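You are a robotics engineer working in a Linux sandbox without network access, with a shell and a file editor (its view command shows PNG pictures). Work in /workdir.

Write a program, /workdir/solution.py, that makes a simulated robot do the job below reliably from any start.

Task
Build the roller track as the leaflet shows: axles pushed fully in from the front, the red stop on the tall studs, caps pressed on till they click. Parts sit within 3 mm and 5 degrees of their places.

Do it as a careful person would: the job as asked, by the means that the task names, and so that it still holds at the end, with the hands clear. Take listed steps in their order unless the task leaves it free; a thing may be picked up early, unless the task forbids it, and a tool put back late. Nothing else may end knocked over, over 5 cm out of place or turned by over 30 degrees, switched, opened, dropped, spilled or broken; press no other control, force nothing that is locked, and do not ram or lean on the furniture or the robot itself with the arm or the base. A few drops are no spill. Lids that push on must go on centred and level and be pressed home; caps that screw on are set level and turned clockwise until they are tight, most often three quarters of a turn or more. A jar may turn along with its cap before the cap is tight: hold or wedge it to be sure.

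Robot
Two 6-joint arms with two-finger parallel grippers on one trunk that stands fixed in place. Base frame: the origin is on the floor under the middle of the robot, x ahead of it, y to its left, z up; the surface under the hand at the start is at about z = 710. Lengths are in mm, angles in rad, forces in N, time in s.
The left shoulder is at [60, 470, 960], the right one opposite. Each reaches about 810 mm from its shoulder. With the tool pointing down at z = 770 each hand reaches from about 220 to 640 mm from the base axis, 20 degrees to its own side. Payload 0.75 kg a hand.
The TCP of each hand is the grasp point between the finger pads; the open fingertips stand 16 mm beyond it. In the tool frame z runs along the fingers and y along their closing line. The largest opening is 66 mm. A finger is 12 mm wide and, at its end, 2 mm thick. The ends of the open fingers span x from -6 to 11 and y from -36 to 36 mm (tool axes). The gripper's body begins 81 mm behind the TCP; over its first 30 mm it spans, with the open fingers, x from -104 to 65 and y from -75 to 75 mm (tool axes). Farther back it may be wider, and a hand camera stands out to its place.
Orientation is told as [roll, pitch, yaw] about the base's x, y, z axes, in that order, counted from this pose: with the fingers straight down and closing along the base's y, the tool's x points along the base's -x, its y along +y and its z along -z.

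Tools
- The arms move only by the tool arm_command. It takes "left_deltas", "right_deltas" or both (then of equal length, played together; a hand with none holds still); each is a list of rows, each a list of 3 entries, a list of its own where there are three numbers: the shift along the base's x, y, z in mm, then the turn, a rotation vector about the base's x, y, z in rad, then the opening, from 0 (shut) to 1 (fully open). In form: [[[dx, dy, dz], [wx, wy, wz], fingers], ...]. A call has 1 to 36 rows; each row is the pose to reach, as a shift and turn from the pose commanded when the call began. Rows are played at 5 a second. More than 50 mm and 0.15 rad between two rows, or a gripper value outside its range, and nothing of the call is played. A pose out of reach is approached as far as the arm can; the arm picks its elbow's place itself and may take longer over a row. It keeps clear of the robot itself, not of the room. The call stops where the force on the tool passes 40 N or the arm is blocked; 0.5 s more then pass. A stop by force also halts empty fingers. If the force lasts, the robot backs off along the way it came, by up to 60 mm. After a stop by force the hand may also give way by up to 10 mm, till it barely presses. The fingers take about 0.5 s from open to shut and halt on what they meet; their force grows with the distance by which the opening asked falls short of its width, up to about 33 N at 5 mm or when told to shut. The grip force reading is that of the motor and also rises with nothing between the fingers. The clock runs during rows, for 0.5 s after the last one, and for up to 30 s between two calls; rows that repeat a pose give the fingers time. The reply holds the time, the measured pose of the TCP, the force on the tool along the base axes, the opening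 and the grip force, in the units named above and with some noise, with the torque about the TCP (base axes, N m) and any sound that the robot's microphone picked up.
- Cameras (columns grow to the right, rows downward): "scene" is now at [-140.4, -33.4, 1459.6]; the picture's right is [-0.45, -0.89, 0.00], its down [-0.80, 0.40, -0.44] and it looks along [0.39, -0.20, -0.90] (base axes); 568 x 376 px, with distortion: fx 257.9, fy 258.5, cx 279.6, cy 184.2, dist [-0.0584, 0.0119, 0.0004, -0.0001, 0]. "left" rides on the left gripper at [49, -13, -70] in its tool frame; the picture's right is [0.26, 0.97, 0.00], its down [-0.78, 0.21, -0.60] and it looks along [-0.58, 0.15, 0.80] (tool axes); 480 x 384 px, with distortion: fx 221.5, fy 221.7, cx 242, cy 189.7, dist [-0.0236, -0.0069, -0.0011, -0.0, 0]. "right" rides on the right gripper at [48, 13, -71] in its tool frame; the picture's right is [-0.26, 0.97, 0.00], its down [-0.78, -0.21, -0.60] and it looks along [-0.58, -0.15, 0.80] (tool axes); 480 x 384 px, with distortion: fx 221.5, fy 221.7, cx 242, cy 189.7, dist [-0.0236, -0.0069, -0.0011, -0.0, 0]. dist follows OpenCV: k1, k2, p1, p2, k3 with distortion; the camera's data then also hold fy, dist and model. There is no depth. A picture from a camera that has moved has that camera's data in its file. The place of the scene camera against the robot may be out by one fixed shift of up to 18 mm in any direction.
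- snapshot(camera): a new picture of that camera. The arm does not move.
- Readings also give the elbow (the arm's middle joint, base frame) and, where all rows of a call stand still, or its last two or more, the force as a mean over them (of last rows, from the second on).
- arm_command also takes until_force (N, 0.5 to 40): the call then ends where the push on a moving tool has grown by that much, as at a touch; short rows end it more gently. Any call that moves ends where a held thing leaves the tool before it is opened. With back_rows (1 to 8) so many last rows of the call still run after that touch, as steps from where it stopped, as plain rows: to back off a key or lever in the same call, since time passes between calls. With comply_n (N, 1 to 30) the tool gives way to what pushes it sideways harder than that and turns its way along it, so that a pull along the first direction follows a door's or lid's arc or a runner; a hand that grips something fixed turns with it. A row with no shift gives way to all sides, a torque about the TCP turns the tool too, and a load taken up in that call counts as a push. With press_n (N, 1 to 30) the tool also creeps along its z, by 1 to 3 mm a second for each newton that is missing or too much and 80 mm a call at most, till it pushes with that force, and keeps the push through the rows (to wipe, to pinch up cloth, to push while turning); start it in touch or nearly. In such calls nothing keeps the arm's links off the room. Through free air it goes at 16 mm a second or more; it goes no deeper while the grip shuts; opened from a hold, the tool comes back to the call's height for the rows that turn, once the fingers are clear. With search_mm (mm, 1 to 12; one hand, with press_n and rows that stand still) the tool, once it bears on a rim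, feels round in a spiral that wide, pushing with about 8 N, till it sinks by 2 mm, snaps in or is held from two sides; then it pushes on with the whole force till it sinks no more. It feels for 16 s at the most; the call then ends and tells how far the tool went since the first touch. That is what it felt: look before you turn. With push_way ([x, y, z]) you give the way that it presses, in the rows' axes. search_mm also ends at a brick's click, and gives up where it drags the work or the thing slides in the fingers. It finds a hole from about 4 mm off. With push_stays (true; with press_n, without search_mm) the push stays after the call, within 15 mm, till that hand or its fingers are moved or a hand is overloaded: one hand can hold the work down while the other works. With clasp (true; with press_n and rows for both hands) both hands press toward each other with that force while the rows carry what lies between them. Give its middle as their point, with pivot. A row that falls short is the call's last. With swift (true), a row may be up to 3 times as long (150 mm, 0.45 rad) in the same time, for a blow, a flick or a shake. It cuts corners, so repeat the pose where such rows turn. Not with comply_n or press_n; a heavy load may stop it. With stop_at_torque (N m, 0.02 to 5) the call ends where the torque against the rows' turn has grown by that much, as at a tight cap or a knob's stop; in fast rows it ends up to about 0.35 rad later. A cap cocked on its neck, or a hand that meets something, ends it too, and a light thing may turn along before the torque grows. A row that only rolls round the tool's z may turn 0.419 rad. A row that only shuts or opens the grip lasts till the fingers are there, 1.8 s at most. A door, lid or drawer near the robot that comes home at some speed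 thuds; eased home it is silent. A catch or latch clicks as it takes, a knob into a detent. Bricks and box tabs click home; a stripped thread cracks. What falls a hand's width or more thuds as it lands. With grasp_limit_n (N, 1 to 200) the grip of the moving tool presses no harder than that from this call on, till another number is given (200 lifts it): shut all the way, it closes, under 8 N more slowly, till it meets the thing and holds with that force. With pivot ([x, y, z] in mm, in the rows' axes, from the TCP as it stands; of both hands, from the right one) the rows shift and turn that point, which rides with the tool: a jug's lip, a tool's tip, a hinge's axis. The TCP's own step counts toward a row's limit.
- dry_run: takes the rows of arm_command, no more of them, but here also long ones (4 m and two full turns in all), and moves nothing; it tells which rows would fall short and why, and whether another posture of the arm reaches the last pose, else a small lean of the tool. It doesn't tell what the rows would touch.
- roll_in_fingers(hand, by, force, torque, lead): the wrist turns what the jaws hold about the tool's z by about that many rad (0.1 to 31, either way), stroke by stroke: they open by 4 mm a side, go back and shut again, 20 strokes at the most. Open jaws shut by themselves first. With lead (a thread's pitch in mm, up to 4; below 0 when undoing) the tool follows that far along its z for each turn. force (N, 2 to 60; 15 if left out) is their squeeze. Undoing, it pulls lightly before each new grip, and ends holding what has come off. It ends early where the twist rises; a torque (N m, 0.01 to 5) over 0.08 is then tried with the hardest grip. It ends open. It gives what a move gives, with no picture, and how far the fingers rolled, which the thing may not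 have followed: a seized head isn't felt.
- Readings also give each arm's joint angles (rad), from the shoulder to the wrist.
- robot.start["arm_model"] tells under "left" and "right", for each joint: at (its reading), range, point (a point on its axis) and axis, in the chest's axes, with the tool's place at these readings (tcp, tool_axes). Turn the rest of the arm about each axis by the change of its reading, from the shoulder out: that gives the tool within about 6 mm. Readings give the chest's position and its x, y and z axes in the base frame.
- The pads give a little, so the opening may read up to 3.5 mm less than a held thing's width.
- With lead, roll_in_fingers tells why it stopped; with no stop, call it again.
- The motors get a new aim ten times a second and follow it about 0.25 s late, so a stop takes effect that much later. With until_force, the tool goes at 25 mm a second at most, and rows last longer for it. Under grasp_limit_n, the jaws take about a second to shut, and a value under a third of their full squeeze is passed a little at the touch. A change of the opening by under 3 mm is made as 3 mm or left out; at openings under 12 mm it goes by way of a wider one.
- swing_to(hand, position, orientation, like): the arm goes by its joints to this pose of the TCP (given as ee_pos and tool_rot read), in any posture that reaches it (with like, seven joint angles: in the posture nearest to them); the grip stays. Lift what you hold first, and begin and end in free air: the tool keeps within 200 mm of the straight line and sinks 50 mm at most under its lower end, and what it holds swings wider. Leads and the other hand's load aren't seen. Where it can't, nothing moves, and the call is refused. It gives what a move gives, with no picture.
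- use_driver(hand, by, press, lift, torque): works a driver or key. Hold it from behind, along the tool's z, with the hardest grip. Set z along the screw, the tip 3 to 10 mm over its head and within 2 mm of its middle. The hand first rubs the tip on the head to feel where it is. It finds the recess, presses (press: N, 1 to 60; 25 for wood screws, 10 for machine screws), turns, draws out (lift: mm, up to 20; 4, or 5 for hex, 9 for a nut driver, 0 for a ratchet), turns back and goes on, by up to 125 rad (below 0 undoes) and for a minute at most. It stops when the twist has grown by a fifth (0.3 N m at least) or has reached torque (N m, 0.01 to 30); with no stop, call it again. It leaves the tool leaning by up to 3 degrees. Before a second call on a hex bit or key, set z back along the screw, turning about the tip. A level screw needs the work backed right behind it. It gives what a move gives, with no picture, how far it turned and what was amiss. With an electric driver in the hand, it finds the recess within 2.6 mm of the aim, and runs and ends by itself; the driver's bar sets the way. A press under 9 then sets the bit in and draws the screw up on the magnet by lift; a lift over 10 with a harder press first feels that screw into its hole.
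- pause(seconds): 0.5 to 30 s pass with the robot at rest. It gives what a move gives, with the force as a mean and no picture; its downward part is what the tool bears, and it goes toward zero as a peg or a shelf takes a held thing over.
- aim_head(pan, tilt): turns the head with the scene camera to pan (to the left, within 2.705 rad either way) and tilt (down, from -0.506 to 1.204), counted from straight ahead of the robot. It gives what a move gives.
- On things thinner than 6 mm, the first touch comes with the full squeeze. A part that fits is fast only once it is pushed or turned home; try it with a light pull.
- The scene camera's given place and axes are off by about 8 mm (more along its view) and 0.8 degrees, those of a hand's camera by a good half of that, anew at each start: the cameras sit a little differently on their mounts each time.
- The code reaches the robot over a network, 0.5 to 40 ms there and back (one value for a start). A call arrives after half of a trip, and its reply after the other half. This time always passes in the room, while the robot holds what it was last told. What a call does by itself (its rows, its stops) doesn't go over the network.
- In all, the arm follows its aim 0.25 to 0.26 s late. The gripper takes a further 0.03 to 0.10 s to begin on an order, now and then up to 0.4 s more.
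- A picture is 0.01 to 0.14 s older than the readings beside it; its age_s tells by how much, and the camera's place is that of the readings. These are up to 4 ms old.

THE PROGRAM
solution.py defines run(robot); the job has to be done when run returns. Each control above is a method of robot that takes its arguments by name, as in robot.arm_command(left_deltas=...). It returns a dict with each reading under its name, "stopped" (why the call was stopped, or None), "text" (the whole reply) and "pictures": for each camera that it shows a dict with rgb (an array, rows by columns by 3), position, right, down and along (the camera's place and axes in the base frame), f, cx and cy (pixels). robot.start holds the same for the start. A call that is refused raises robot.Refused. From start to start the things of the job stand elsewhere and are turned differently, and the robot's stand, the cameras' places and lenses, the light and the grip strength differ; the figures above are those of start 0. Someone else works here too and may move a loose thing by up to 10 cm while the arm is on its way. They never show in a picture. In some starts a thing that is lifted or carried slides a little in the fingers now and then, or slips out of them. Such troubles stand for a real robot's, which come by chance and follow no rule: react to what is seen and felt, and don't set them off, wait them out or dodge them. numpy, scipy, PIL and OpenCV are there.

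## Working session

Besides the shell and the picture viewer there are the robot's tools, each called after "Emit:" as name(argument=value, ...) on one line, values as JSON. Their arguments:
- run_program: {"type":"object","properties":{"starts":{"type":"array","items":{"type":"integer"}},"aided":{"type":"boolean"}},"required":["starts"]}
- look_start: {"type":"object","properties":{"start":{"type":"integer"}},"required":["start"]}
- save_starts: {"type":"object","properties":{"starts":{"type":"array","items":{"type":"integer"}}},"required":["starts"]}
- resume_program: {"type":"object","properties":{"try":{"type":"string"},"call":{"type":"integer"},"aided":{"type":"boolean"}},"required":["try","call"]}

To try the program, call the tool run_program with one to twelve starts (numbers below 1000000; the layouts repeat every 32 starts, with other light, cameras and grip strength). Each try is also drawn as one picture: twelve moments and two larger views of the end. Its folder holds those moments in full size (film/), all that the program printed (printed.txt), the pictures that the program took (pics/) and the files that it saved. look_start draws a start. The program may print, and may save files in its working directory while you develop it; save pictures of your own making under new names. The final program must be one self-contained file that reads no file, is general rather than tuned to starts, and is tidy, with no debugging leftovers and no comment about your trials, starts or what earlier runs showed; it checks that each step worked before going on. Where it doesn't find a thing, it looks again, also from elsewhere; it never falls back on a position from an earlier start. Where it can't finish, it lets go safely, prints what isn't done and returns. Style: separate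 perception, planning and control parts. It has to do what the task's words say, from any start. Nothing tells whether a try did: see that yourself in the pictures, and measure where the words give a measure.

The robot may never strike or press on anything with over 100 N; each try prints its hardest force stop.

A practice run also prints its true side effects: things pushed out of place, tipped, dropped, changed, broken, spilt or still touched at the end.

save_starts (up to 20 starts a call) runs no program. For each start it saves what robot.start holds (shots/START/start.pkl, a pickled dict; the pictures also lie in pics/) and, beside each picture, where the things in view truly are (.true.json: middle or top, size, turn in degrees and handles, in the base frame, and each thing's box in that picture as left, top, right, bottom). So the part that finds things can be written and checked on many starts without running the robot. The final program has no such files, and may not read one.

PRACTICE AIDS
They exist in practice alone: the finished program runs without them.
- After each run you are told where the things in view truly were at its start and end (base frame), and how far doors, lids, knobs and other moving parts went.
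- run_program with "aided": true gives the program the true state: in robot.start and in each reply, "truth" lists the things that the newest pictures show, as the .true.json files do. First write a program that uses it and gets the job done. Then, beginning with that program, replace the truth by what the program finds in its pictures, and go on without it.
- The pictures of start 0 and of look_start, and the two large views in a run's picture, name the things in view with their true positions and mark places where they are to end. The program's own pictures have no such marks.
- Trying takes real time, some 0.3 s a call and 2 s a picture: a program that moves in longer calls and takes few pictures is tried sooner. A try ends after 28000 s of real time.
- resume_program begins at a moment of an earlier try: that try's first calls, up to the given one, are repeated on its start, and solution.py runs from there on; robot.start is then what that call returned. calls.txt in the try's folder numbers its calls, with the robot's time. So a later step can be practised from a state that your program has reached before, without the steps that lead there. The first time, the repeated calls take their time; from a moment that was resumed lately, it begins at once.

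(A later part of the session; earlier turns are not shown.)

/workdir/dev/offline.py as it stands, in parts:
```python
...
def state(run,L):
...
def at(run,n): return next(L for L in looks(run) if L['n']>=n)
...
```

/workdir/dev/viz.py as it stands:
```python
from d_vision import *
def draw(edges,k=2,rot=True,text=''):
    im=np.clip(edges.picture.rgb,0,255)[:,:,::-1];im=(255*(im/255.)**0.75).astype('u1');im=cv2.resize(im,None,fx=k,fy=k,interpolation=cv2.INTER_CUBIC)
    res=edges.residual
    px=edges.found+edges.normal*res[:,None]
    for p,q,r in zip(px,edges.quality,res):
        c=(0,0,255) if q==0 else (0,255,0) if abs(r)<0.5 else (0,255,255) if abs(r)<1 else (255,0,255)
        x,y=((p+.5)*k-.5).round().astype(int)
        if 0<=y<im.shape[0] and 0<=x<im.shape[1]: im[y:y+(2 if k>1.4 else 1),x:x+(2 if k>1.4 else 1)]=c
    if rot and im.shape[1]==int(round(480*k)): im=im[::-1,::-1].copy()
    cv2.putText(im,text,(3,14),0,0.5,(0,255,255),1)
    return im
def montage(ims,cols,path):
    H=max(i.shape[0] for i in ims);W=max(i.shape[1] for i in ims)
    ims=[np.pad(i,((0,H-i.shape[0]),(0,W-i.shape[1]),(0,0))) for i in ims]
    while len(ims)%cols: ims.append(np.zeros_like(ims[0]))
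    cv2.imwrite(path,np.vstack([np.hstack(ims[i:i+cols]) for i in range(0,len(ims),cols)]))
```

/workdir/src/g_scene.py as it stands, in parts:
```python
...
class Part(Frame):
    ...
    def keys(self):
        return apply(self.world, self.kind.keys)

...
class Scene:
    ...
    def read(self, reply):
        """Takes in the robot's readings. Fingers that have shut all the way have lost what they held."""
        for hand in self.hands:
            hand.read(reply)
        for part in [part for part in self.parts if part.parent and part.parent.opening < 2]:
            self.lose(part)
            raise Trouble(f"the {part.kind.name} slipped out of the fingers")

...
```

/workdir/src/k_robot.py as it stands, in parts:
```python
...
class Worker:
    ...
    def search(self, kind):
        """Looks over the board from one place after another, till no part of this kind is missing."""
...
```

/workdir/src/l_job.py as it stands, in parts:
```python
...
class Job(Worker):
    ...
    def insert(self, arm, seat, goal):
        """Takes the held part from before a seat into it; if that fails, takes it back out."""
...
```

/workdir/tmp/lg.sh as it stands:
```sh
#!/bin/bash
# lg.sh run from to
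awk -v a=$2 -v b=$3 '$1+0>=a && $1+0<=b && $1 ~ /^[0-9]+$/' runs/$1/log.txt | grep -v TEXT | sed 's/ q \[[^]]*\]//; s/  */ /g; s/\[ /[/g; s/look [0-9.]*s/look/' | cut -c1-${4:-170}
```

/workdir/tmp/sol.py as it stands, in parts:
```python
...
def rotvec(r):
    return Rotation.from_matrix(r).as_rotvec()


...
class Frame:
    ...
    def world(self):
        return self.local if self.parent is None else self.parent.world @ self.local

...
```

View /workdir/tmp/m.jpg

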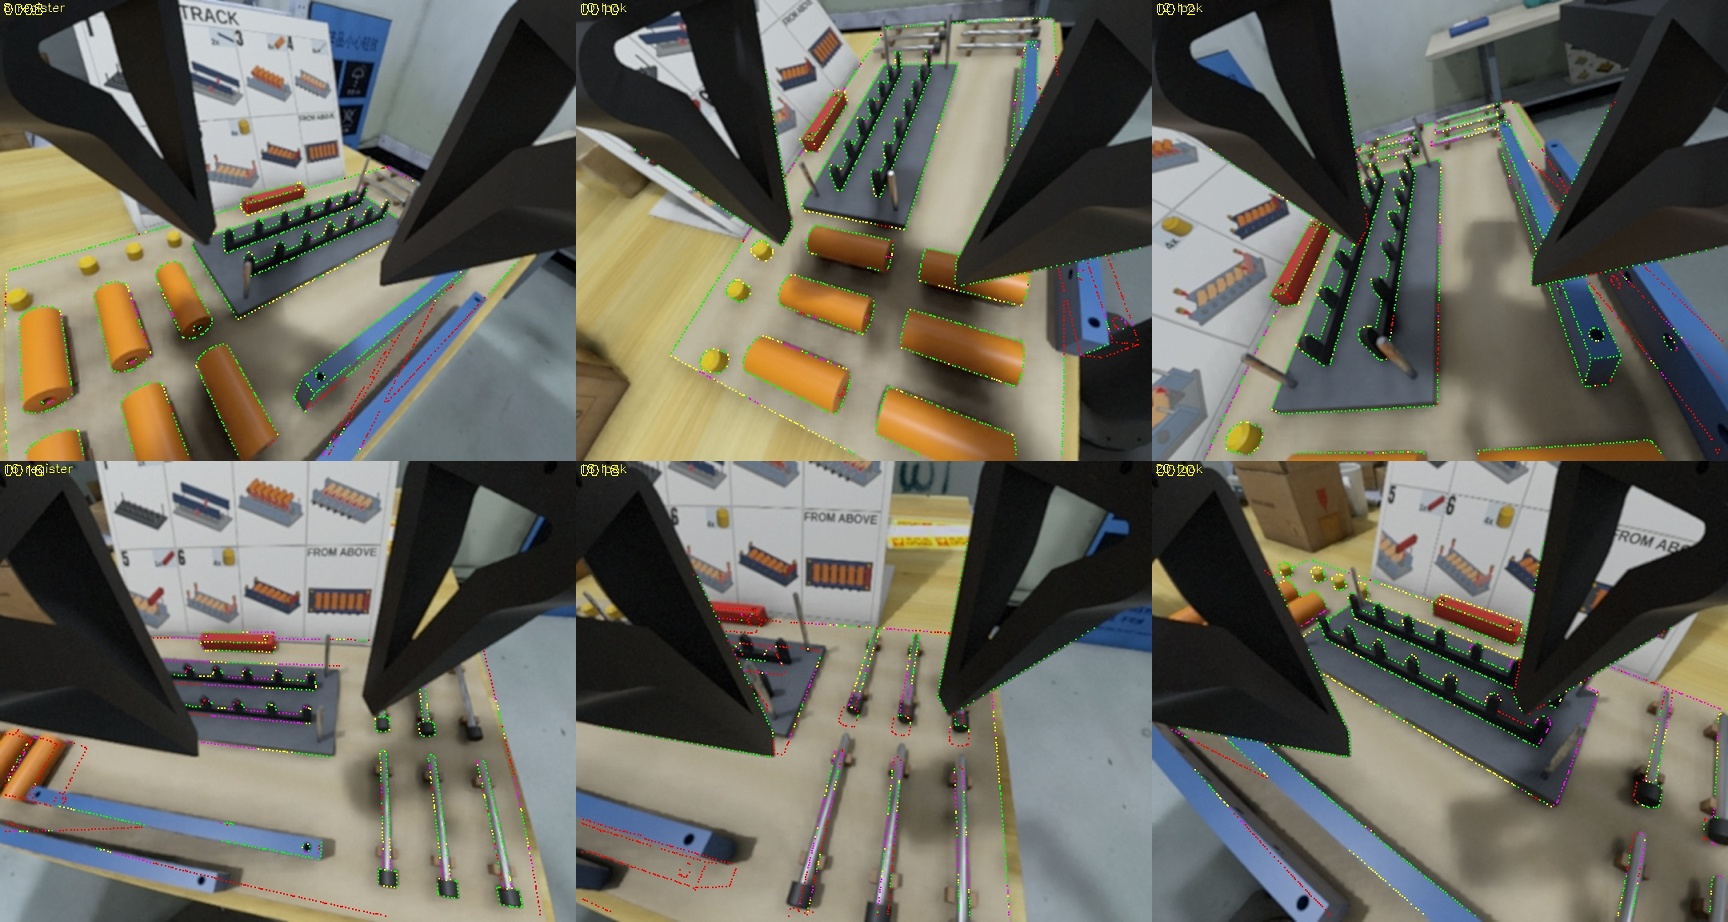

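```bash
cd /workdir; tmp/lg.sh 023_start38 0 22 120 | grep "register\|look"; tmp/lg.sh 023_start38 52 72 175 | grep -v "move"; echo; tmp/lg.sh 023_start42 440 464 190 | grep -v "move" | tail -14
```

```text
 8 10.6 register left True 1200/0.97 [15.9 8.1 3.1 -0.9 0.2 0.3] 1.1s
 10 15.1 look kit 1032/0.94 l [-2.4 1.5 0.4 -0.4 0.5 -0.1]
 12 17.5 look kit 1045/0.94 l [0.6 0.6 -0.1 -0. 0.1 0.1]
 16 24.2 register right True 1079/0.92 [21.9 7.9 4.5 2.3 4.7 -3.8] 1.4s
 18 29.4 look kit 914/0.91 r [0.9 0.3 0. -0.1 0.2 -0.3]
 20 31.8 look kit 1312/0.93 r [0. -0.5 -0.2 -0.1 -0.1 -0.1]
 53 66.8 look kit 1764/0.84 l [0.2 -0.3 1.1 -0.1 -0.1 -0. ] r [0. 0.3 0.3 0. -0.1 -0. ] rail [0.1 -0. 0.2 0. -0. 0. ] 313/0.95
 53 66.8 keys [2.7 -0.4 -0.8 1. -0.4 0.4]
 56 71.7 look kit 1626/0.86 l [0.1 -0.4 0.3 -0.1 0.1 -0. ] r [-0.4 -0.4 -0.1 0. -0.1 -0. ] rail [-0.1 0. -0.2 0.2 -2. -0. ] 331/0.91
 56 71.7 keys [-2.1 -0.5 -7.7 -0.2 -0.3 2.7]
 59 72.9 look kit 1545/0.85 l [0.5 0.2 -0. 0. 0.1 0. ] r [-0.7 0.1 -0.7 0. -0. 0. ] rail [-0.1 -0. -0.1 0. -0.2 -0. ] 343/0.88
 59 72.9 keys [-0.4 0.5 -2.1 0.1 0.5 -0.7]
 62 77.7 look kit 1541/0.84 l [-0.1 0.3 -0.1 0.1 -0. -0. ] r [0.3 0.2 0.6 0.2 0. -0. ] rail [0.3 0.1 -0.2 -0. -0. -0.1] 358/0.89
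 62 77.7 keys [0.4 -0.5 -1.3 -0.3 -0.5 -0.8]
 62 77.7 keys [0.4 -0.5 44.4 -0.3 -0.5 44.9]
 65 79.7 look kit 1497/0.69 l [-0.5 0.4 -0.7 0.1 0. 0. ] r [-0.6 0.1 -0.5 0. 0.1 0.1] rail [-0.1 0. -0.3 -0.1 -0.2 -0.2] 344/0.80
 65 79.7 keys [-0.5 -0.7 3.7 -0.5 -0.7 4.9]
 68 80.8 look kit 1439/0.72 l [-0.2 -0.1 -0. 0. -0. -0. ] r [-0.2 0.4 0.5 0.1 -0. -0. ] rail [-0.1 0. 0.1 -0. 0. -0.1] 317/0.82
 68 80.8 keys [0.7 -0.5 4.6 -0.4 -0.5 4.5]
 71 81.8 look kit 1426/0.73 l [0.1 -0.4 -0. -0.1 -0. -0. ] r [0.1 0.1 -0. 0. -0. -0. ] rail [0.1 0. 0. 0.1 -0. -0.1] 319/0.84
 71 81.8 keys [0.7 -0.2 4.6 -0.1 -0.2 4.5]
 71 81.8 keys [0.7 -0.2 4.6 -0.1 -0.2 4.5]
 72 84.8 TROUBLE 0 the rail would not go down
 72 84.8 approach 5.3

 446 484.3 look kit 437/0.82 r [0.2 0.2 -0.5 -0.2 0. 0.1] axle [0.6 0.5 -5.1 0.2 -3.4 -0.3] 140/0.71
 446 484.3 approach 0.3
 449 489.0 look kit 1007/0.81 l [0.1 -0.1 0.9 -0.2 -0. 0. ] r [0.2 0.9 -0.4 -0.1 0.4 -0.2] axle [-0.8 -0.2 3.3 -0. 2.2 0.1] 219/0.76
 449 489.0 approach 0.2
 452 491.5 look kit 1084/0.84 l [0.1 0. 0.1 -0. -0. -0. ] r [0.3 -0.2 0.5 -0. -0.3 0.2] axle [-0. 0.1 0.1 0. 0. -0.1] 226/0.78
 455 494.0 look kit 1043/0.82 l [-0.3 0.2 -0.7 0.1 0.1 -0. ] r [-0.3 -0.1 0. 0.1 0.2 -0.1] axle [0.1 0.1 -0.2 0. -0.1 -0.1] 219/0.73
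 455 494.0 keys [-0.3 -0.3 -0.5 -0.3 -0.3 -0.1]
 458 495.1 look kit 1031/0.81 l [0. -0. -0. -0. -0. 0.] r [0.1 0.1 -0.2 0.1 0. -0.1] axle [0. -0.1 -0. 0.1 0. -0. ] 213/0.74
 458 495.1 keys [0.3 -0.4 -2. 0.3 -0.4 -1.7]
 461 496.1 look kit 1058/0.81 l [-0. -0. 0.1 -0. 0. 0. ] r [0.3 -0.3 0.1 -0. -0. 0. ] axle [-0.1 0. 0.4 0.1 0.2 0. ] 219/0.73
 461 496.1 keys [1.1 -0.3 -0. 1.1 -0.2 0. ]
 464 501.0 look kit 1021/0.80 l [-0.4 -0.2 -0.1 -0.1 -0.1 0.1] r [-0.1 0.6 0. 0.1 -0. -0. ] axle [0.1 -0. -0.3 0.1 -0.1 0. ] 214/0.71
 464 501.0 keys [-4.5 0.4 -2.1 -4.5 0.5 -1.9]
 464 501.0 BLOCKED axle 104 0 [8.5 4.3 -1.2]
```

```bash
cd /workdir; cat tmp/crop_part.py | head -30; python3 - <<'E'
import cv2
a=cv2.imread('/workdir/runs/023_start42/fit/0464.jpg');b=cv2.imread('/workdir/runs/023_start38/fit/0071.jpg');print(a.shape)
cv2.imwrite('/workdir/tmp/m.jpg',cv2.vconcat([a,b]))
E
```

```text
import sys;sys.path.insert(0,'/workdir/dev')
from offline import *
def crops(s,p,text='',size=330,R=None):
    out=[]
    for e in s.fit.edges:
        pic=e.picture;c=pic.project(apply(p.world,p.kind.solids[0].centre)[None])[0];d=norm(pic.eye-p.world[:3,3])
        r=int(R or np.clip(221*min(p.kind.length,60)/d*1.1,25,110));k=size/(2*r)
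        im=viz.draw(e,k,rot=False);x,y=((c+.5)*k).astype(int);im=np.pad(im,((size,size),(size,size),(0,0)))
        x,y=np.clip(x,0,im.shape[1]-2*size),np.clip(y,0,im.shape[0]-2*size)
        im=im[y+size//2:y+size//2+size,x+size//2:x+size//2+size][::-1,::-1].copy()
        cv2.putText(im,text+' %d/%.2f'%s.fit.support([p],pic),(3,14),0,0.45,(0,255,255),1);out.append(im)
    return out
if __name__=='__main__':
    ims=[]
    for a in sys.argv[1:]:
        run,n=a.split(':');run=run.replace('s','_start');s=replay(run,at(run,int(n)));p=next(p for p in s.parts if p.parent)
        ims+=crops(s,p,a)
    viz.montage(ims,4,'tmp/m.png')
(576, 1440, 3)
```

View /workdir/tmp/m.jpg

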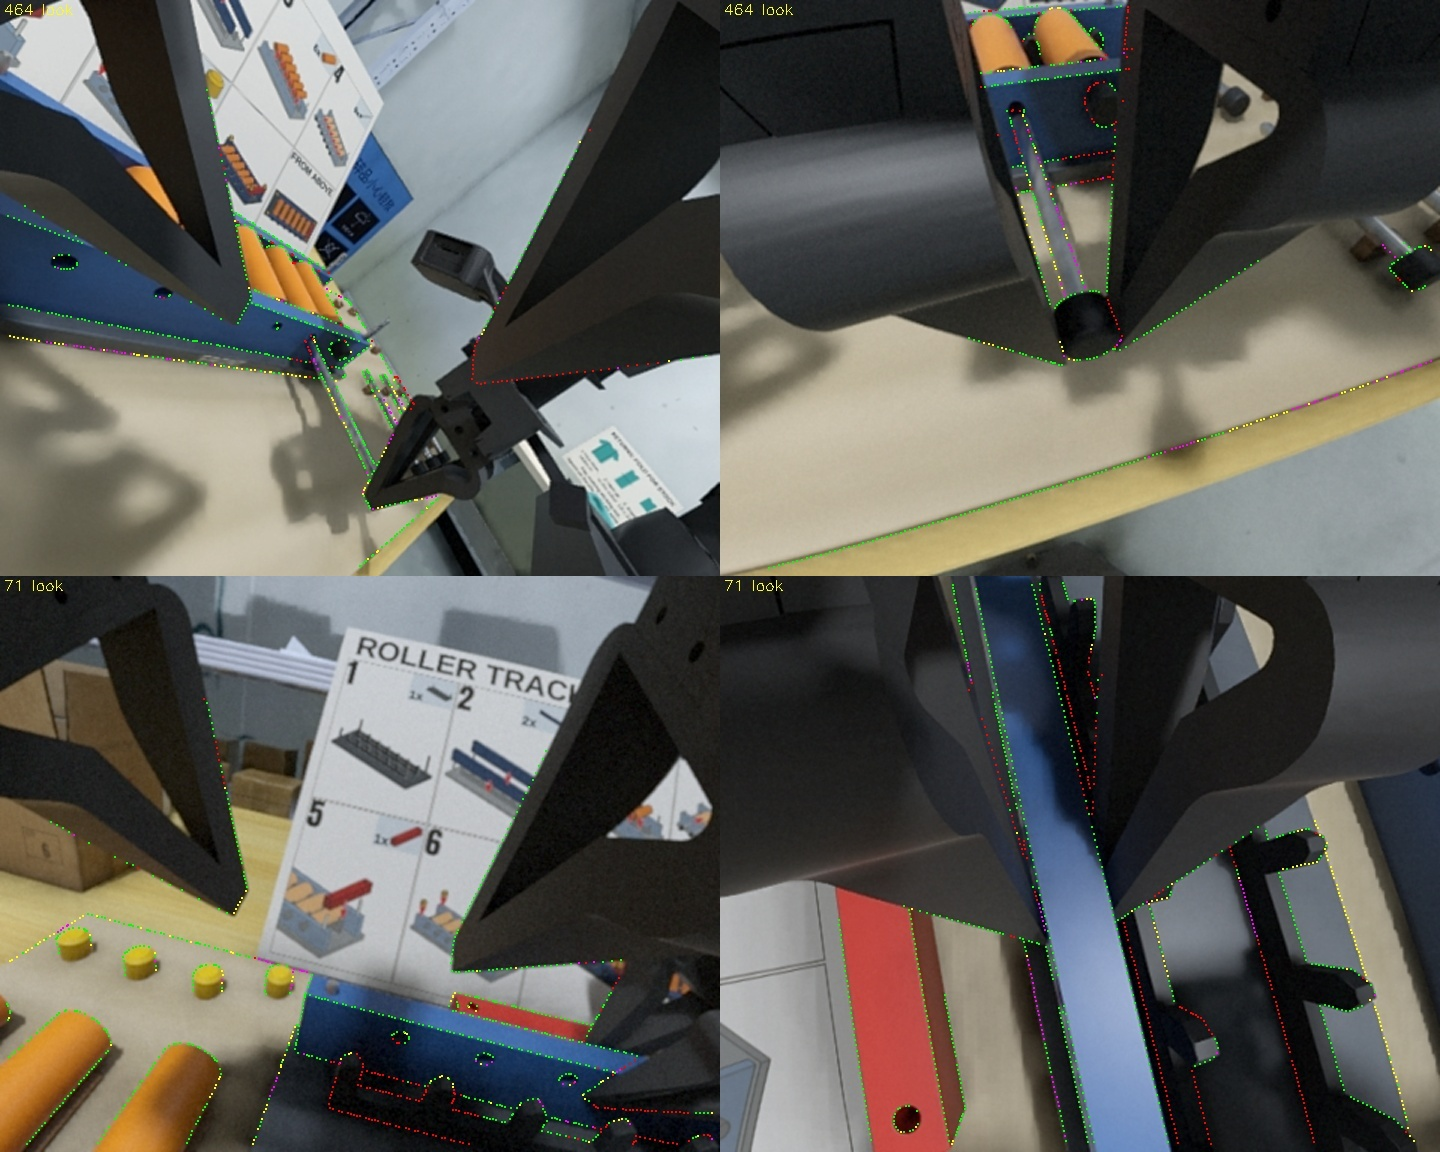

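```bash
cd /workdir; grep -h "move r" runs/023_start38/log.txt | awk '$1>=60 && $1<=72' | sed 's/  */ /g; s/\[ /[/g' | cut -c1-170; tmp/lg.sh 023_start42 462 560 150 | grep "keys\|BLOCK\|TROUB\|approach\|=== " | awk '/BLOCK|TROUB|===/{print p; print} {p=$0}' | head -20; python3 tmp/crop_part.py 023s42:461 023s42:473 023s35:511 023s37:656; python3 - <<'E'
import sys;sys.path.insert(0,'/workdir/dev')
from offline import *
for run,n in (('023_start42',461),('023_start35',511),('023_start37',656)):
    s,_=state(run,at(run,n))
    print(run,[ (p.world[:3,3].round(1).tolist(),(rotvec(p.world[:3,:3])/DEG).round(1).tolist()) for p in s.parts if p.kind is RAIL],[p.keys.round(1).tolist() for p in s.parts if p.parent])
E
```

```text
 60 77.7 move r 20 miss [-0.3 -0.9 -1.9 -0.2 0.1 -0.2] q [-0. 1.6 2.5 -3.3 -2.2 3.6] F [-0.7, 0.3, -0.7] w 13.9
 63 79.7 move r 6 miss [-0. -0.5 1.6 -0. -0. -0.2] q [-0.2 -5.2 4. -2. -0.8 4.1] F [-3.3, -2.4, 3.8] w 13.9
 66 80.8 move r 1 miss [0.3 -0.8 3.6 -0.1 0. -0.2] q [-0.8 -8.3 2.6 -5.1 3.8 8.6] F [-13.5, -8.9, 8.3] w 13.9
 69 81.8 move r 1 miss [0.1 -0.5 4.5 0. -0.1 -0.2] q [-0.4 -11.2 5.5 -2.9 2. 6.7] F [-13.7, -7.5, 9.6] w 13.9
 72 84.8 move r 11 miss [-1.3 -0.4 -4.2 -0.2 0.1 -0.2] q [1.7 2. 10. -0.9 -10.1 1.2] F [-1.4, 0.5, -6.5] w 13.9
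 464 501.0 keys [-4.5 0.4 -2.1 -4.5 0.5 -1.9]
 464 501.0 BLOCKED axle 104 0 [8.5 4.3 -1.2]
 476 509.4 keys [-4.4 0.1 -2.8 -4.4 -0.2 -2.3]
 476 509.4 BLOCKED axle 104 1 [8.6 5.7 -2.2]
 485 516.5 keys [-4.3 0.6 -2.6 -4.3 0. -2.4]
 485 516.5 BLOCKED axle 104 2 [8.6 5.1 -2.5]
 494 523.7 keys [-4.3 -0.9 -3.1 -4.3 -0.8 -2.6]
 494 523.7 BLOCKED axle 104 3 [8. 5.4 -1.2]
 503 530.8 keys [-4.3 -0.7 -3.1 -4.3 -0.6 -2.5]
 503 530.8 BLOCKED axle 104 4 [9.3 5.6 -2.1]
 503 530.8 keys [-101.8 -0.7 -3.1 -101.8 -0.6 -2.5]
 504 532.2 TROUBLE 0 the axle would not go in
 516 541.4 keys [-4. 0.8 -2.1 -4. 0.6 -1.6]
 516 541.4 BLOCKED axle 104 0 [7.5 4.2 -2.9]
 545 567.2 keys [-1.1 -0.7 -1.9 -1.1 -0.3 -0.8]
 559 578.7 === step 11 axle [-21.]
023_start42 [([48.9, 0.2, 32.4], [-0.1, -0.1, 0.0]), ([-48.6, 0.8, 33.0], [-0.0, -0.3, 0.3])] [[[-57.9, -62.3, 42.3], [-121.4, -62.1, 42.1]]]
023_start35 [([-48.3, 0.7, 33.0], [-0.0, -0.4, 0.0]), ([48.6, -0.4, 32.6], [0.1, -0.4, 0.1])] [[[-58.2, -61.7, 40.7], [-121.7, -61.7, 40.7]]]
023_start37 [([-47.6, 0.5, 32.9], [0.0, -0.2, -0.1]), ([49.1, 0.2, 32.3], [0.0, -0.5, -0.1])] [[[-58.4, 64.2, 40.2], [-121.9, 64.2, 40.4]]]
```

View /workdir/tmp/m.png

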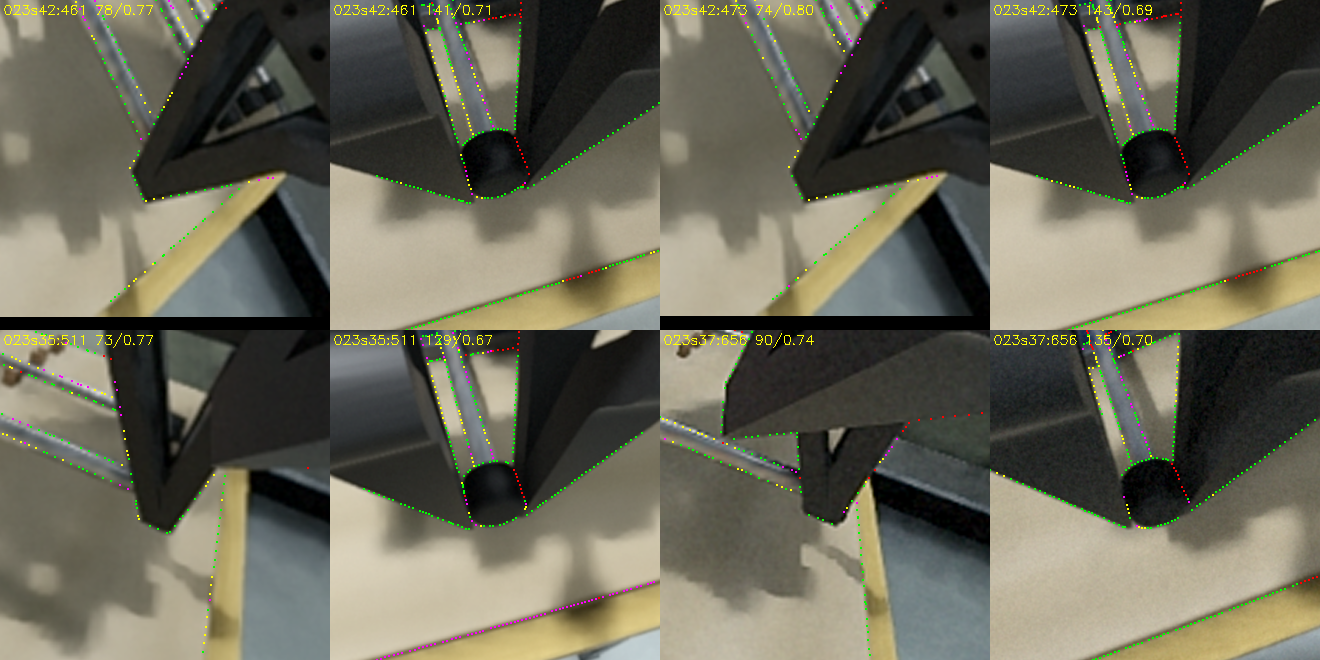

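```bash
cd /workdir; cat > tmp/t13.py <<'E'
import sys,glob,re,numpy as np
np.set_printoptions(precision=1,suppress=True,linewidth=200)
def vec(l): return np.array(l[l.index('[')+1:l.index(']')].split(),float)
for pat in sys.argv[1:]:
  for f in sorted(glob.glob('runs/%s*/log.txt'%pat)):
    L=open(f).read().splitlines();step='';rows=[];last=None;pend=None
    for l in L:
        if '=== step' in l: step=l.split()[5];first=True
        if 'TROUBLE' in l: first=True
        if step!='axle': continue
        if re.search(r'move . 20 miss',l) and first and last is not None and abs(last[0])<5: pend=last
        if ' keys ' in l:
            last=vec(l)
            if pend is not None:
                ok=last[0]>-2.8 and last[3]>-2.8;rows.append(np.r_[ok,pend[1:3],last[:3]]);pend=None;first=not ok
    if rows:
        r=np.array(rows);ok=r[:,0]>0
        print(f[5:-8],'ok',ok.sum(),'pre',r[ok,1:3].mean(0),'post',r[ok,3:].mean(0),'| bad',(~ok).sum(),*(('pre',r[~ok,1:3].mean(0),'post',r[~ok,3:].mean(0)) if (~ok).any() else ()))
E
python3 tmp/t13.py 020 023
```

```text
Traceback (most recent call last):
  File "/workdir/tmp/t13.py", line 8, in <module>
    if '=== step' in l: step=l.split()[5];first=True
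                             ~~~~~~~~~^^^
IndexError: list index out of range
```

```bash
cd /workdir; sed -i "s/if '=== step' in l: step/if ' === step' in l: step/" tmp/t13.py; python3 tmp/t13.py 020 023
```

```text
020_start1 ok 6 pre [-0.1 -0.8] post [0.1 0.1 2.9] | bad 2 pre [-0.1  1. ] post [-6.2  0.7 -4.3]
020_start10 ok 6 pre [ 0.2 -0.3] post [-0.5 -0.8 -0.3] | bad 0
020_start11 ok 3 pre [0.6 1.9] post [-0.3  0.1 -0.6] | bad 0
020_start4 ok 6 pre [ 0.5 -0.6] post [ 0.1 -0.8 -0.4] | bad 0
020_start5 ok 6 pre [ 0.6 -0.6] post [ 0.3 -0.1 -0.5] | bad 0
023_start33 ok 5 pre [ 0.3 -1.1] post [-0.1 -0.6 -0.4] | bad 58 pre [ 0.1 -0.1] post [-5.   0.4 -2.5]
023_start34 ok 6 pre [ 0.3 -0.9] post [ 0.1  0.1 -1.1] | bad 0
023_start35 ok 6 pre [0.6 0.5] post [-0.9 -0.4 -0.2] | bad 9 pre [-0.  -0.3] post [-5.2 -0.1 -2.6]
023_start37 ok 6 pre [ 0.  -0.4] post [-0.3  0.3  0.4] | bad 9 pre [-0.2 -0.8] post [-4.7  0.8 -2.6]
023_start42 ok 6 pre [-0.   0.3] post [-0.6 -0.2 -0. ] | bad 7 pre [-0.2 -0.2] post [-4.4 -0.1 -2.6]
```

```bash
cd /workdir; wc -l src/*.py; cat dev/stub.py; cat build.py; ls runs | tail -12
```

```text
   64 src/a_math.py
  108 src/b_solids.py
   89 src/c_model.py
  333 src/d_vision.py
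   77 src/e_chain.py
   72 src/f_hand.py
  310 src/g_scene.py
  117 src/h_space.py
  208 src/i_plan.py
  123 src/j_arm.py
  202 src/k_robot.py
  263 src/l_job.py
 1966 total
import sys;sys.path[:0]=['/workdir/src','/workdir/dev']
from harness import *
from l_job import *
def run(robot): main(robot, lambda r: steps(r, Job))
"""Joins src/*.py into solution.py."""
import glob,re,sys
HEAD='''"""Builds the roller track: two rails, six rollers, six axles, the stop and four caps.

The hand cameras' pictures are fitted to a model of the kit, which tells where the parts and the hands truly are.
Each part is picked, carried under the eye of the other hand's camera, felt into its seat, and checked.
Lengths are in mm, angles in rad, forces in N.
"""
'''
SECTION={'a':'Geometry','c':'Model of the kit and of the hands','d':'Perception','h':'Planning','j':'Control','l':'The job'}
out=HEAD
for f in sorted(glob.glob('/workdir/src/[a-z]_*.py')):
    lines=[l for l in open(f).read().splitlines() if not l.endswith('# dev') and not re.match(r'from [a-z]_\w+ import \*',l)]
    text='\n'.join(lines).strip('\n');k=f.split('/')[-1][0]
    head='# '+(' '+SECTION[k]+' ').center(116,'=')+'\n\n' if k in SECTION else ''
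    if k=='a': i=text.index('cv2.setNumThreads');out+=text[:i]+head+text[i:]+'\n'
    else: out+='\n\n'+head+text+'\n'
open(sys.argv[1] if len(sys.argv)>1 else '/workdir/solution.py','w').write(out)
print(len(out.splitlines()),'lines; long:',[k+1 for k,l in enumerate(out.splitlines()) if len(l)>120])
021_start53
022_start14
022_start21
022_start46
023_start33
023_start34
023_start35
023_start37
023_start38
023_start41
023_start42
023_start51
```

```bash
cd /workdir; cat src/a_*.py src/b_*.py src/c_*.py
```

```text
from collections import namedtuple
from itertools import product, takewhile

import cv2
import numpy as np
from scipy.linalg import block_diag
from scipy.spatial import ConvexHull, cKDTree
from scipy.spatial.transform import Rotation

cv2.setNumThreads(1)
X, Y, Z = np.eye(3)
DEG = np.pi / 180


def norm(v):
    return float(np.linalg.norm(v))


def unit(v):
    return np.asarray(v, float) / norm(v)


def rot(w):
    """Rotation matrix of a rotation vector."""
    return cv2.Rodrigues(np.asarray(w, float))[0]


def rotvec(r):
    return Rotation.from_matrix(r).as_rotvec()


def pose(p=(0, 0, 0), r=None):
    t = np.eye(4)
    t[:3, 3] = p
    if r is not None:
        t[:3, :3] = r
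    return t


def inv(t):
    return pose(-t[:3, 3] @ t[:3, :3], t[:3, :3].T)


def apply(t, points):
    return np.asarray(points, float) @ t[:3, :3].T + t[:3, 3]


def nudged(t, step):
    """The pose shifted by step[:3] and turned about its own origin by step[3:], in its parent's axes."""
    return pose(t[:3, 3] + step[:3], rot(step[3:]) @ t[:3, :3])


def shifted(t, shift):
    return pose(t[:3, 3] + shift, t[:3, :3])


def gap(goal, t):
    """The step for which nudged(t, step) is the goal."""
    return np.r_[goal[:3, 3] - t[:3, 3], rotvec(goal[:3, :3] @ t[:3, :3].T)]


def spread(mm, deg):
    """Covariance of a pose from its standard deviations."""
    return np.diag(np.r_[np.ones(3) * mm, np.ones(3) * deg * DEG] ** 2)
from a_math import *


class Solid:
    """A convex piece of one colour, with points sampled along its edges."""

    def __init__(self, corners, colour, traced=True):
        self.corners = np.array(corners, float)
        self.colour, self.traced = colour, traced
        hull = ConvexHull(self.corners)
        planes, face = np.unique(hull.equations.round(4) + 0.0, axis=0, return_inverse=True)
        self.normals, self.offsets = planes[:, :3], planes[:, 3]
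        self.low, self.high = self.corners.min(0), self.corners.max(0)
        self.centre = (self.low + self.high) / 2
        self.radius = np.linalg.norm(self.corners - self.centre, axis=1).max()
        points, tangents, faces = [], [], []
        for i, j, k in ((i, j, k) for i, near in enumerate(hull.neighbors) for k, j in enumerate(near) if j > i):
            if self.normals[face[i]] @ self.normals[face[j]] > 0.9999:
                continue
            a, b = self.corners[np.delete(hull.simplices[i], k)]
            n = int(norm(b - a) / 1.5) + 1
            points += [a + (b - a) * (s + 0.5) / n for s in range(n)]
            tangents += [unit(b - a)] * n
            faces += [(face[i], face[j])] * n
        self.points, self.tangents, self.faces = np.array(points), np.array(tangents), np.array(faces)
        first, second = self.normals[self.faces[:, 0]], self.normals[self.faces[:, 1]]
        self.outward = first + second
        self.sharp = (first * second).sum(1) < 0.3

    def outline(self, eye):
        """Indices of the edge points seen from the eye, and which of them are creases."""
        facing = (self.normals @ eye + self.offsets > 0)[self.faces]
        crease = facing.all(1) & self.sharp
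        seen = np.flatnonzero((facing[:, 0] != facing[:, 1]) | crease)
        return seen, crease[seen]

    def hit(self, eye, rays):
        """Indices of the unit rays that come near the solid, and the distance to it along each (infinite: a miss)."""
        to_centre = self.centre - eye
        tangent = to_centre @ to_centre - self.radius ** 2
        near = np.flatnonzero(rays @ to_centre > (tangent ** 0.5 if tangent > 0 else -np.inf))
        if not len(near):
            return near, near
        slope = self.normals @ rays[near].T
        t = -(self.normals @ eye + self.offsets)[:, None] / np.where(np.abs(slope) < 1e-9, 1e-9, slope)
        enter, leave = np.where(slope < 0, t, -np.inf).max(0), np.where(slope >= 0, t, np.inf).min(0)
        return near, np.where((enter < leave) & (enter > 0), enter, np.inf)

    def clearance(self, points):
        """How far each point lies outside the solid, at the least; negative inside."""
        beyond = np.linalg.norm(points - np.clip(points, self.low, self.high), axis=1)
        return np.maximum((points @ self.normals.T + self.offsets).max(1), np.where(beyond > 0, beyond, -np.inf))

    def skin(self, spacing):
        """Points spread over the surface."""
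        points = [self.corners]
        for a, b, c in self.corners[ConvexHull(self.corners).simplices]:
            n = int(max(norm(b - a), norm(c - a), norm(c - b)) * 3 / spacing) + 1
            u, v = np.mgrid[0:n + 1, 0:n + 1].reshape(2, -1, 1) / n
            points.append((a + u * (b - a) + v * (c - a))[(u + v)[:, 0] <= 1])
        points = np.vstack(points)
        outermost = points[np.argsort(-np.linalg.norm(points - self.corners.mean(0), axis=1))]
        return outermost[np.unique(outermost // spacing, axis=0, return_index=True)[1]]

    def shell(self, outward, spacing=None):
        """Points about so far outside the surface; some dozens unless their spacing is given."""
        scale = np.maximum(1 + 2 * outward / (self.high - self.low), 0.3)
        return self.centre + (self.skin(spacing or self.radius / 8 + 4) - self.centre) * scale


def box(xs, ys, zs, colour, traced=False):
    return Solid([(x, y, z) for x in xs for y in ys for z in zs], colour, traced)


def turned(axis, profile, centre, colour, traced=True):
    """A round solid; the profile lists (place along the axis, radius)."""
    sides = 24 if max(r for _, r in profile) > 6 else 12
    u = unit(np.cross(axis, Z if abs(axis[2]) < 0.5 else X))
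    angles = np.arange(sides) * 2 * np.pi / sides
    ring = (np.outer(np.cos(angles), u) + np.outer(np.sin(angles), np.cross(axis, u))) / np.sinc(1 / sides)
    return Solid(np.vstack([ring * r + axis * s for s, r in profile]) + centre, colour, traced)


def hole(normal, radius, centre):
    """The dark mouth of a hole, as a thin disc on a face."""
    return turned(normal, [(-0.05, radius), (0.05, radius)], centre, "hole")


class Frame:
    """A rigid thing. Its pose in its parent is known to within cov; with no cov it is taken as exact."""

    def __init__(self, local, cov=None, parent=None, solids=()):
        self.local, self.cov, self.parent, self.solids = local, cov, parent, solids

    @property
    def world(self):
        return self.local if self.parent is None else self.parent.world @ self.local

    @property
    def lineage(self):
        return [self] + (self.parent.lineage if self.parent else [])

    def freedom(self):
        """The frame that this estimate places, and how a step of the estimate moves that frame."""
        return self, np.eye(6)

    def nudge(self, step):
        self.local = nudged(self.local, step)
from b_solids import *

# The kit's frame has its origin on the board under the middle of the base plate; x to the back, y to the left.
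TABLE_TOP, PLATE_TOP, RAIL_TOP, STOP_TOP = -12, 12, 54, 76
STUD_X, STUD_Y, STUD_OVERHANG = 48, 143.1, 10.2
SLOTS = (np.arange(6) - 2.5) * 42
AXLE_HEIGHT = 42.2
BOARD = box((-204.6, 119.2), (-350, 350), (TABLE_TOP, 0), "board", True)
RUNNERS = [pose((x, y, 15)) for x in (-129.5, -17.5) for y in (200, 258, 316)]
SADDLES = [pose((x, y, 12.3)) for x in (-114, 38) for y in (-215, -265, -315)]
# The fingers in the tool's frame: the x of their middle, the z of their ends, and their widest opening.
FINGER_X, FINGER_END, WIDEST = 3.5, 16, 66


def kit_solids():
    solids = [BOARD, box((-62, 62), (-159.5, 159.5), (0, PLATE_TOP), "plate", True)]
    for x in (-STUD_X, STUD_X):
        for y, top in ((STUD_Y, RAIL_TOP), (-STUD_Y, STOP_TOP)):
            solids.append(turned(Z, [(PLATE_TOP, 3), (top + STUD_OVERHANG, 3)], (x, y, 0), "steel", False))
    for x in (-24, 24):
        solids.append(box((x - 2.85, x + 2.85), (-131, 131), (PLATE_TOP, 25.8), "black", True))
        for y in np.arange(-3, 4) * 42:
            solids.append(Solid([(x + a * 2.85, y + b * half, z) for a in (-1, 1) for b in (-1, 1)
                                 for half, z in ((5.05, 25.8), (5.05, 42.5), (1, 47.1))], "black"))
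    for x, y, _ in (runner[:3, 3] for runner in RUNNERS):
        solids.append(box((x - 32, x + 32), (y - 13, y + 13), (0, 3.5), "wood"))
    for x, y, _ in (saddle[:3, 3] for saddle in SADDLES):
        solids += [box((x + at - 4, x + at + 4), (y - 9.5, y + 9.5), (0, 11), "wood") for at in (-35, 42)]
    return solids


def room_solids():
    """The table, the leaflet on its stand, and the back of the table, which the hands keep out of."""
    leaflet = [(x, y, z) for y in (-212, 212) for x, z in ((126, TABLE_TOP), (280, 256), (325, TABLE_TOP))]
    return [box((-400, 600), (-600, 900), (-60, TABLE_TOP), "other"), Solid(leaflet, "other", False),
            box((150, 600), (370, 900), (TABLE_TOP, 300), "other")]


def finger_solids(side):
    """One finger, with its pad at y = 0."""
    tip = [(x, y, FINGER_END) for x in (-4.9, 4.9) for y in (0, 1.8)]
    wedge = tip + [(19.5, 5, -33.6), (15.4, 24.5, -36), (-23.3, 5, -36), (-23.3, 20, -36)]
    knuckle = [(x, y, z) for y in (7, 23.5)
               for x, z in ((17, -34), (27, -45), (28, -55), (22, -66), (16, -85), (-20, -85), (-24, -36))]
    return [Solid(np.multiply(corners, (1, side, 1)) + FINGER_X * X, "finger", corners is wedge)
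            for corners in (wedge, knuckle)]


def hand_solids():
    """The slide that carries the fingers, the motor behind it, and the bracket."""
    return [box((-30, 32), (-75, 75), (-111, -81), "other"), box((-32, 32), (-32, 32), (-200, -111), "other"),
            box((-104, -32), (-34, 34), (-155, -100), "other")]


def camera_solid():
    return box((32, 66), (-24, 24), (-98, -66), "other")


class Kind:
    """A kind of part: its shape, how it rests, how it is gripped, and the points that have to line up with its seat."""

    def __init__(self, name, count, solids, rest, width, closing, grips, depth, keys, axis=None):
        self.name, self.count, self.solids, self.axis = name, count, solids, axis
        self.rest, self.width, self.length = rest, width, max((s.high - s.low).max() for s in solids)
        self.closing, self.grips, self.depth = closing, np.array(grips, float), depth
        self.keys = np.array(keys, float)
        self.filled = [solid for solid in solids if solid.colour != "hole"]
        self.skin = np.vstack([solid.skin(8) for solid in self.filled])


RAIL = Kind("rail", 2, [box((-7, 7), (-155, 155), (-21, 21), "blue", True)]
            + [hole(Z, 3.5, (0, y, 21)) for y in (-STUD_Y, STUD_Y)]
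            + [hole(X, 4, (x, y, AXLE_HEIGHT - PLATE_TOP - 21)) for x in (-7, 7) for y in SLOTS],
            rest=pose(21 * Z), width=14, closing=X, grips=[(0, 0, 10)], depth=12,
            keys=[(0, -STUD_Y, -21), (0, STUD_Y, -21)])
STOP = Kind("stop", 1, [box((-10, 10), (-59, 59), (-11, 11), "red", True)]
            + [hole(Z, 3.5, (0, y, 11)) for y in (-STUD_X, STUD_X)],
            rest=pose(11 * Z), width=20, closing=X, grips=[(0, y, 3) for y in (0, -20, 20, -35, 35, -48, 48)], depth=8,
            keys=[(0, -STUD_X, -11), (0, STUD_X, -11)])
ROLLER = Kind("roller", 6, [turned(X, [(-40, 15), (40, 15)], (0, 0, 0), "orange")]
              + [hole(X, 4.2, (x, 0, 0)) for x in (-40, 40)],
              rest=pose(15 * Z), width=30, closing=Y, grips=[(0, 0, 0)], depth=5.5, keys=[(-40, 0, 0), (40, 0, 0)], axis=X)
AXLE = Kind("axle", 6, [turned(X, [(-63.5, 8), (-51.4, 8)], (0, 0, 0), "black"),
                        turned(X, [(-51.4, 3.2), (60.5, 3.2), (62.5, 2.3), (63.5, 0.8)], (0, 0, 0), "steel")],
            rest=pose(5.8 * Z, rot(2.45 * DEG * Y)), width=16, closing=Y, grips=[(-59, 0, 0)], depth=6,
            keys=[(63.5, 0, 0), (0, 0, 0)], axis=X)
CAP = Kind("cap", 4, [turned(Z, [(-8.5, 9), (6, 9), (8.5, 6.5)], (0, 0, 0), "yellow")],
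           rest=pose(8.5 * Z), width=18, closing=Y, grips=[(0, 0, 1)], depth=5, keys=[(0, 0, -8.5)], axis=Z)
KINDS = (ROLLER, RAIL, STOP, CAP, AXLE)
```

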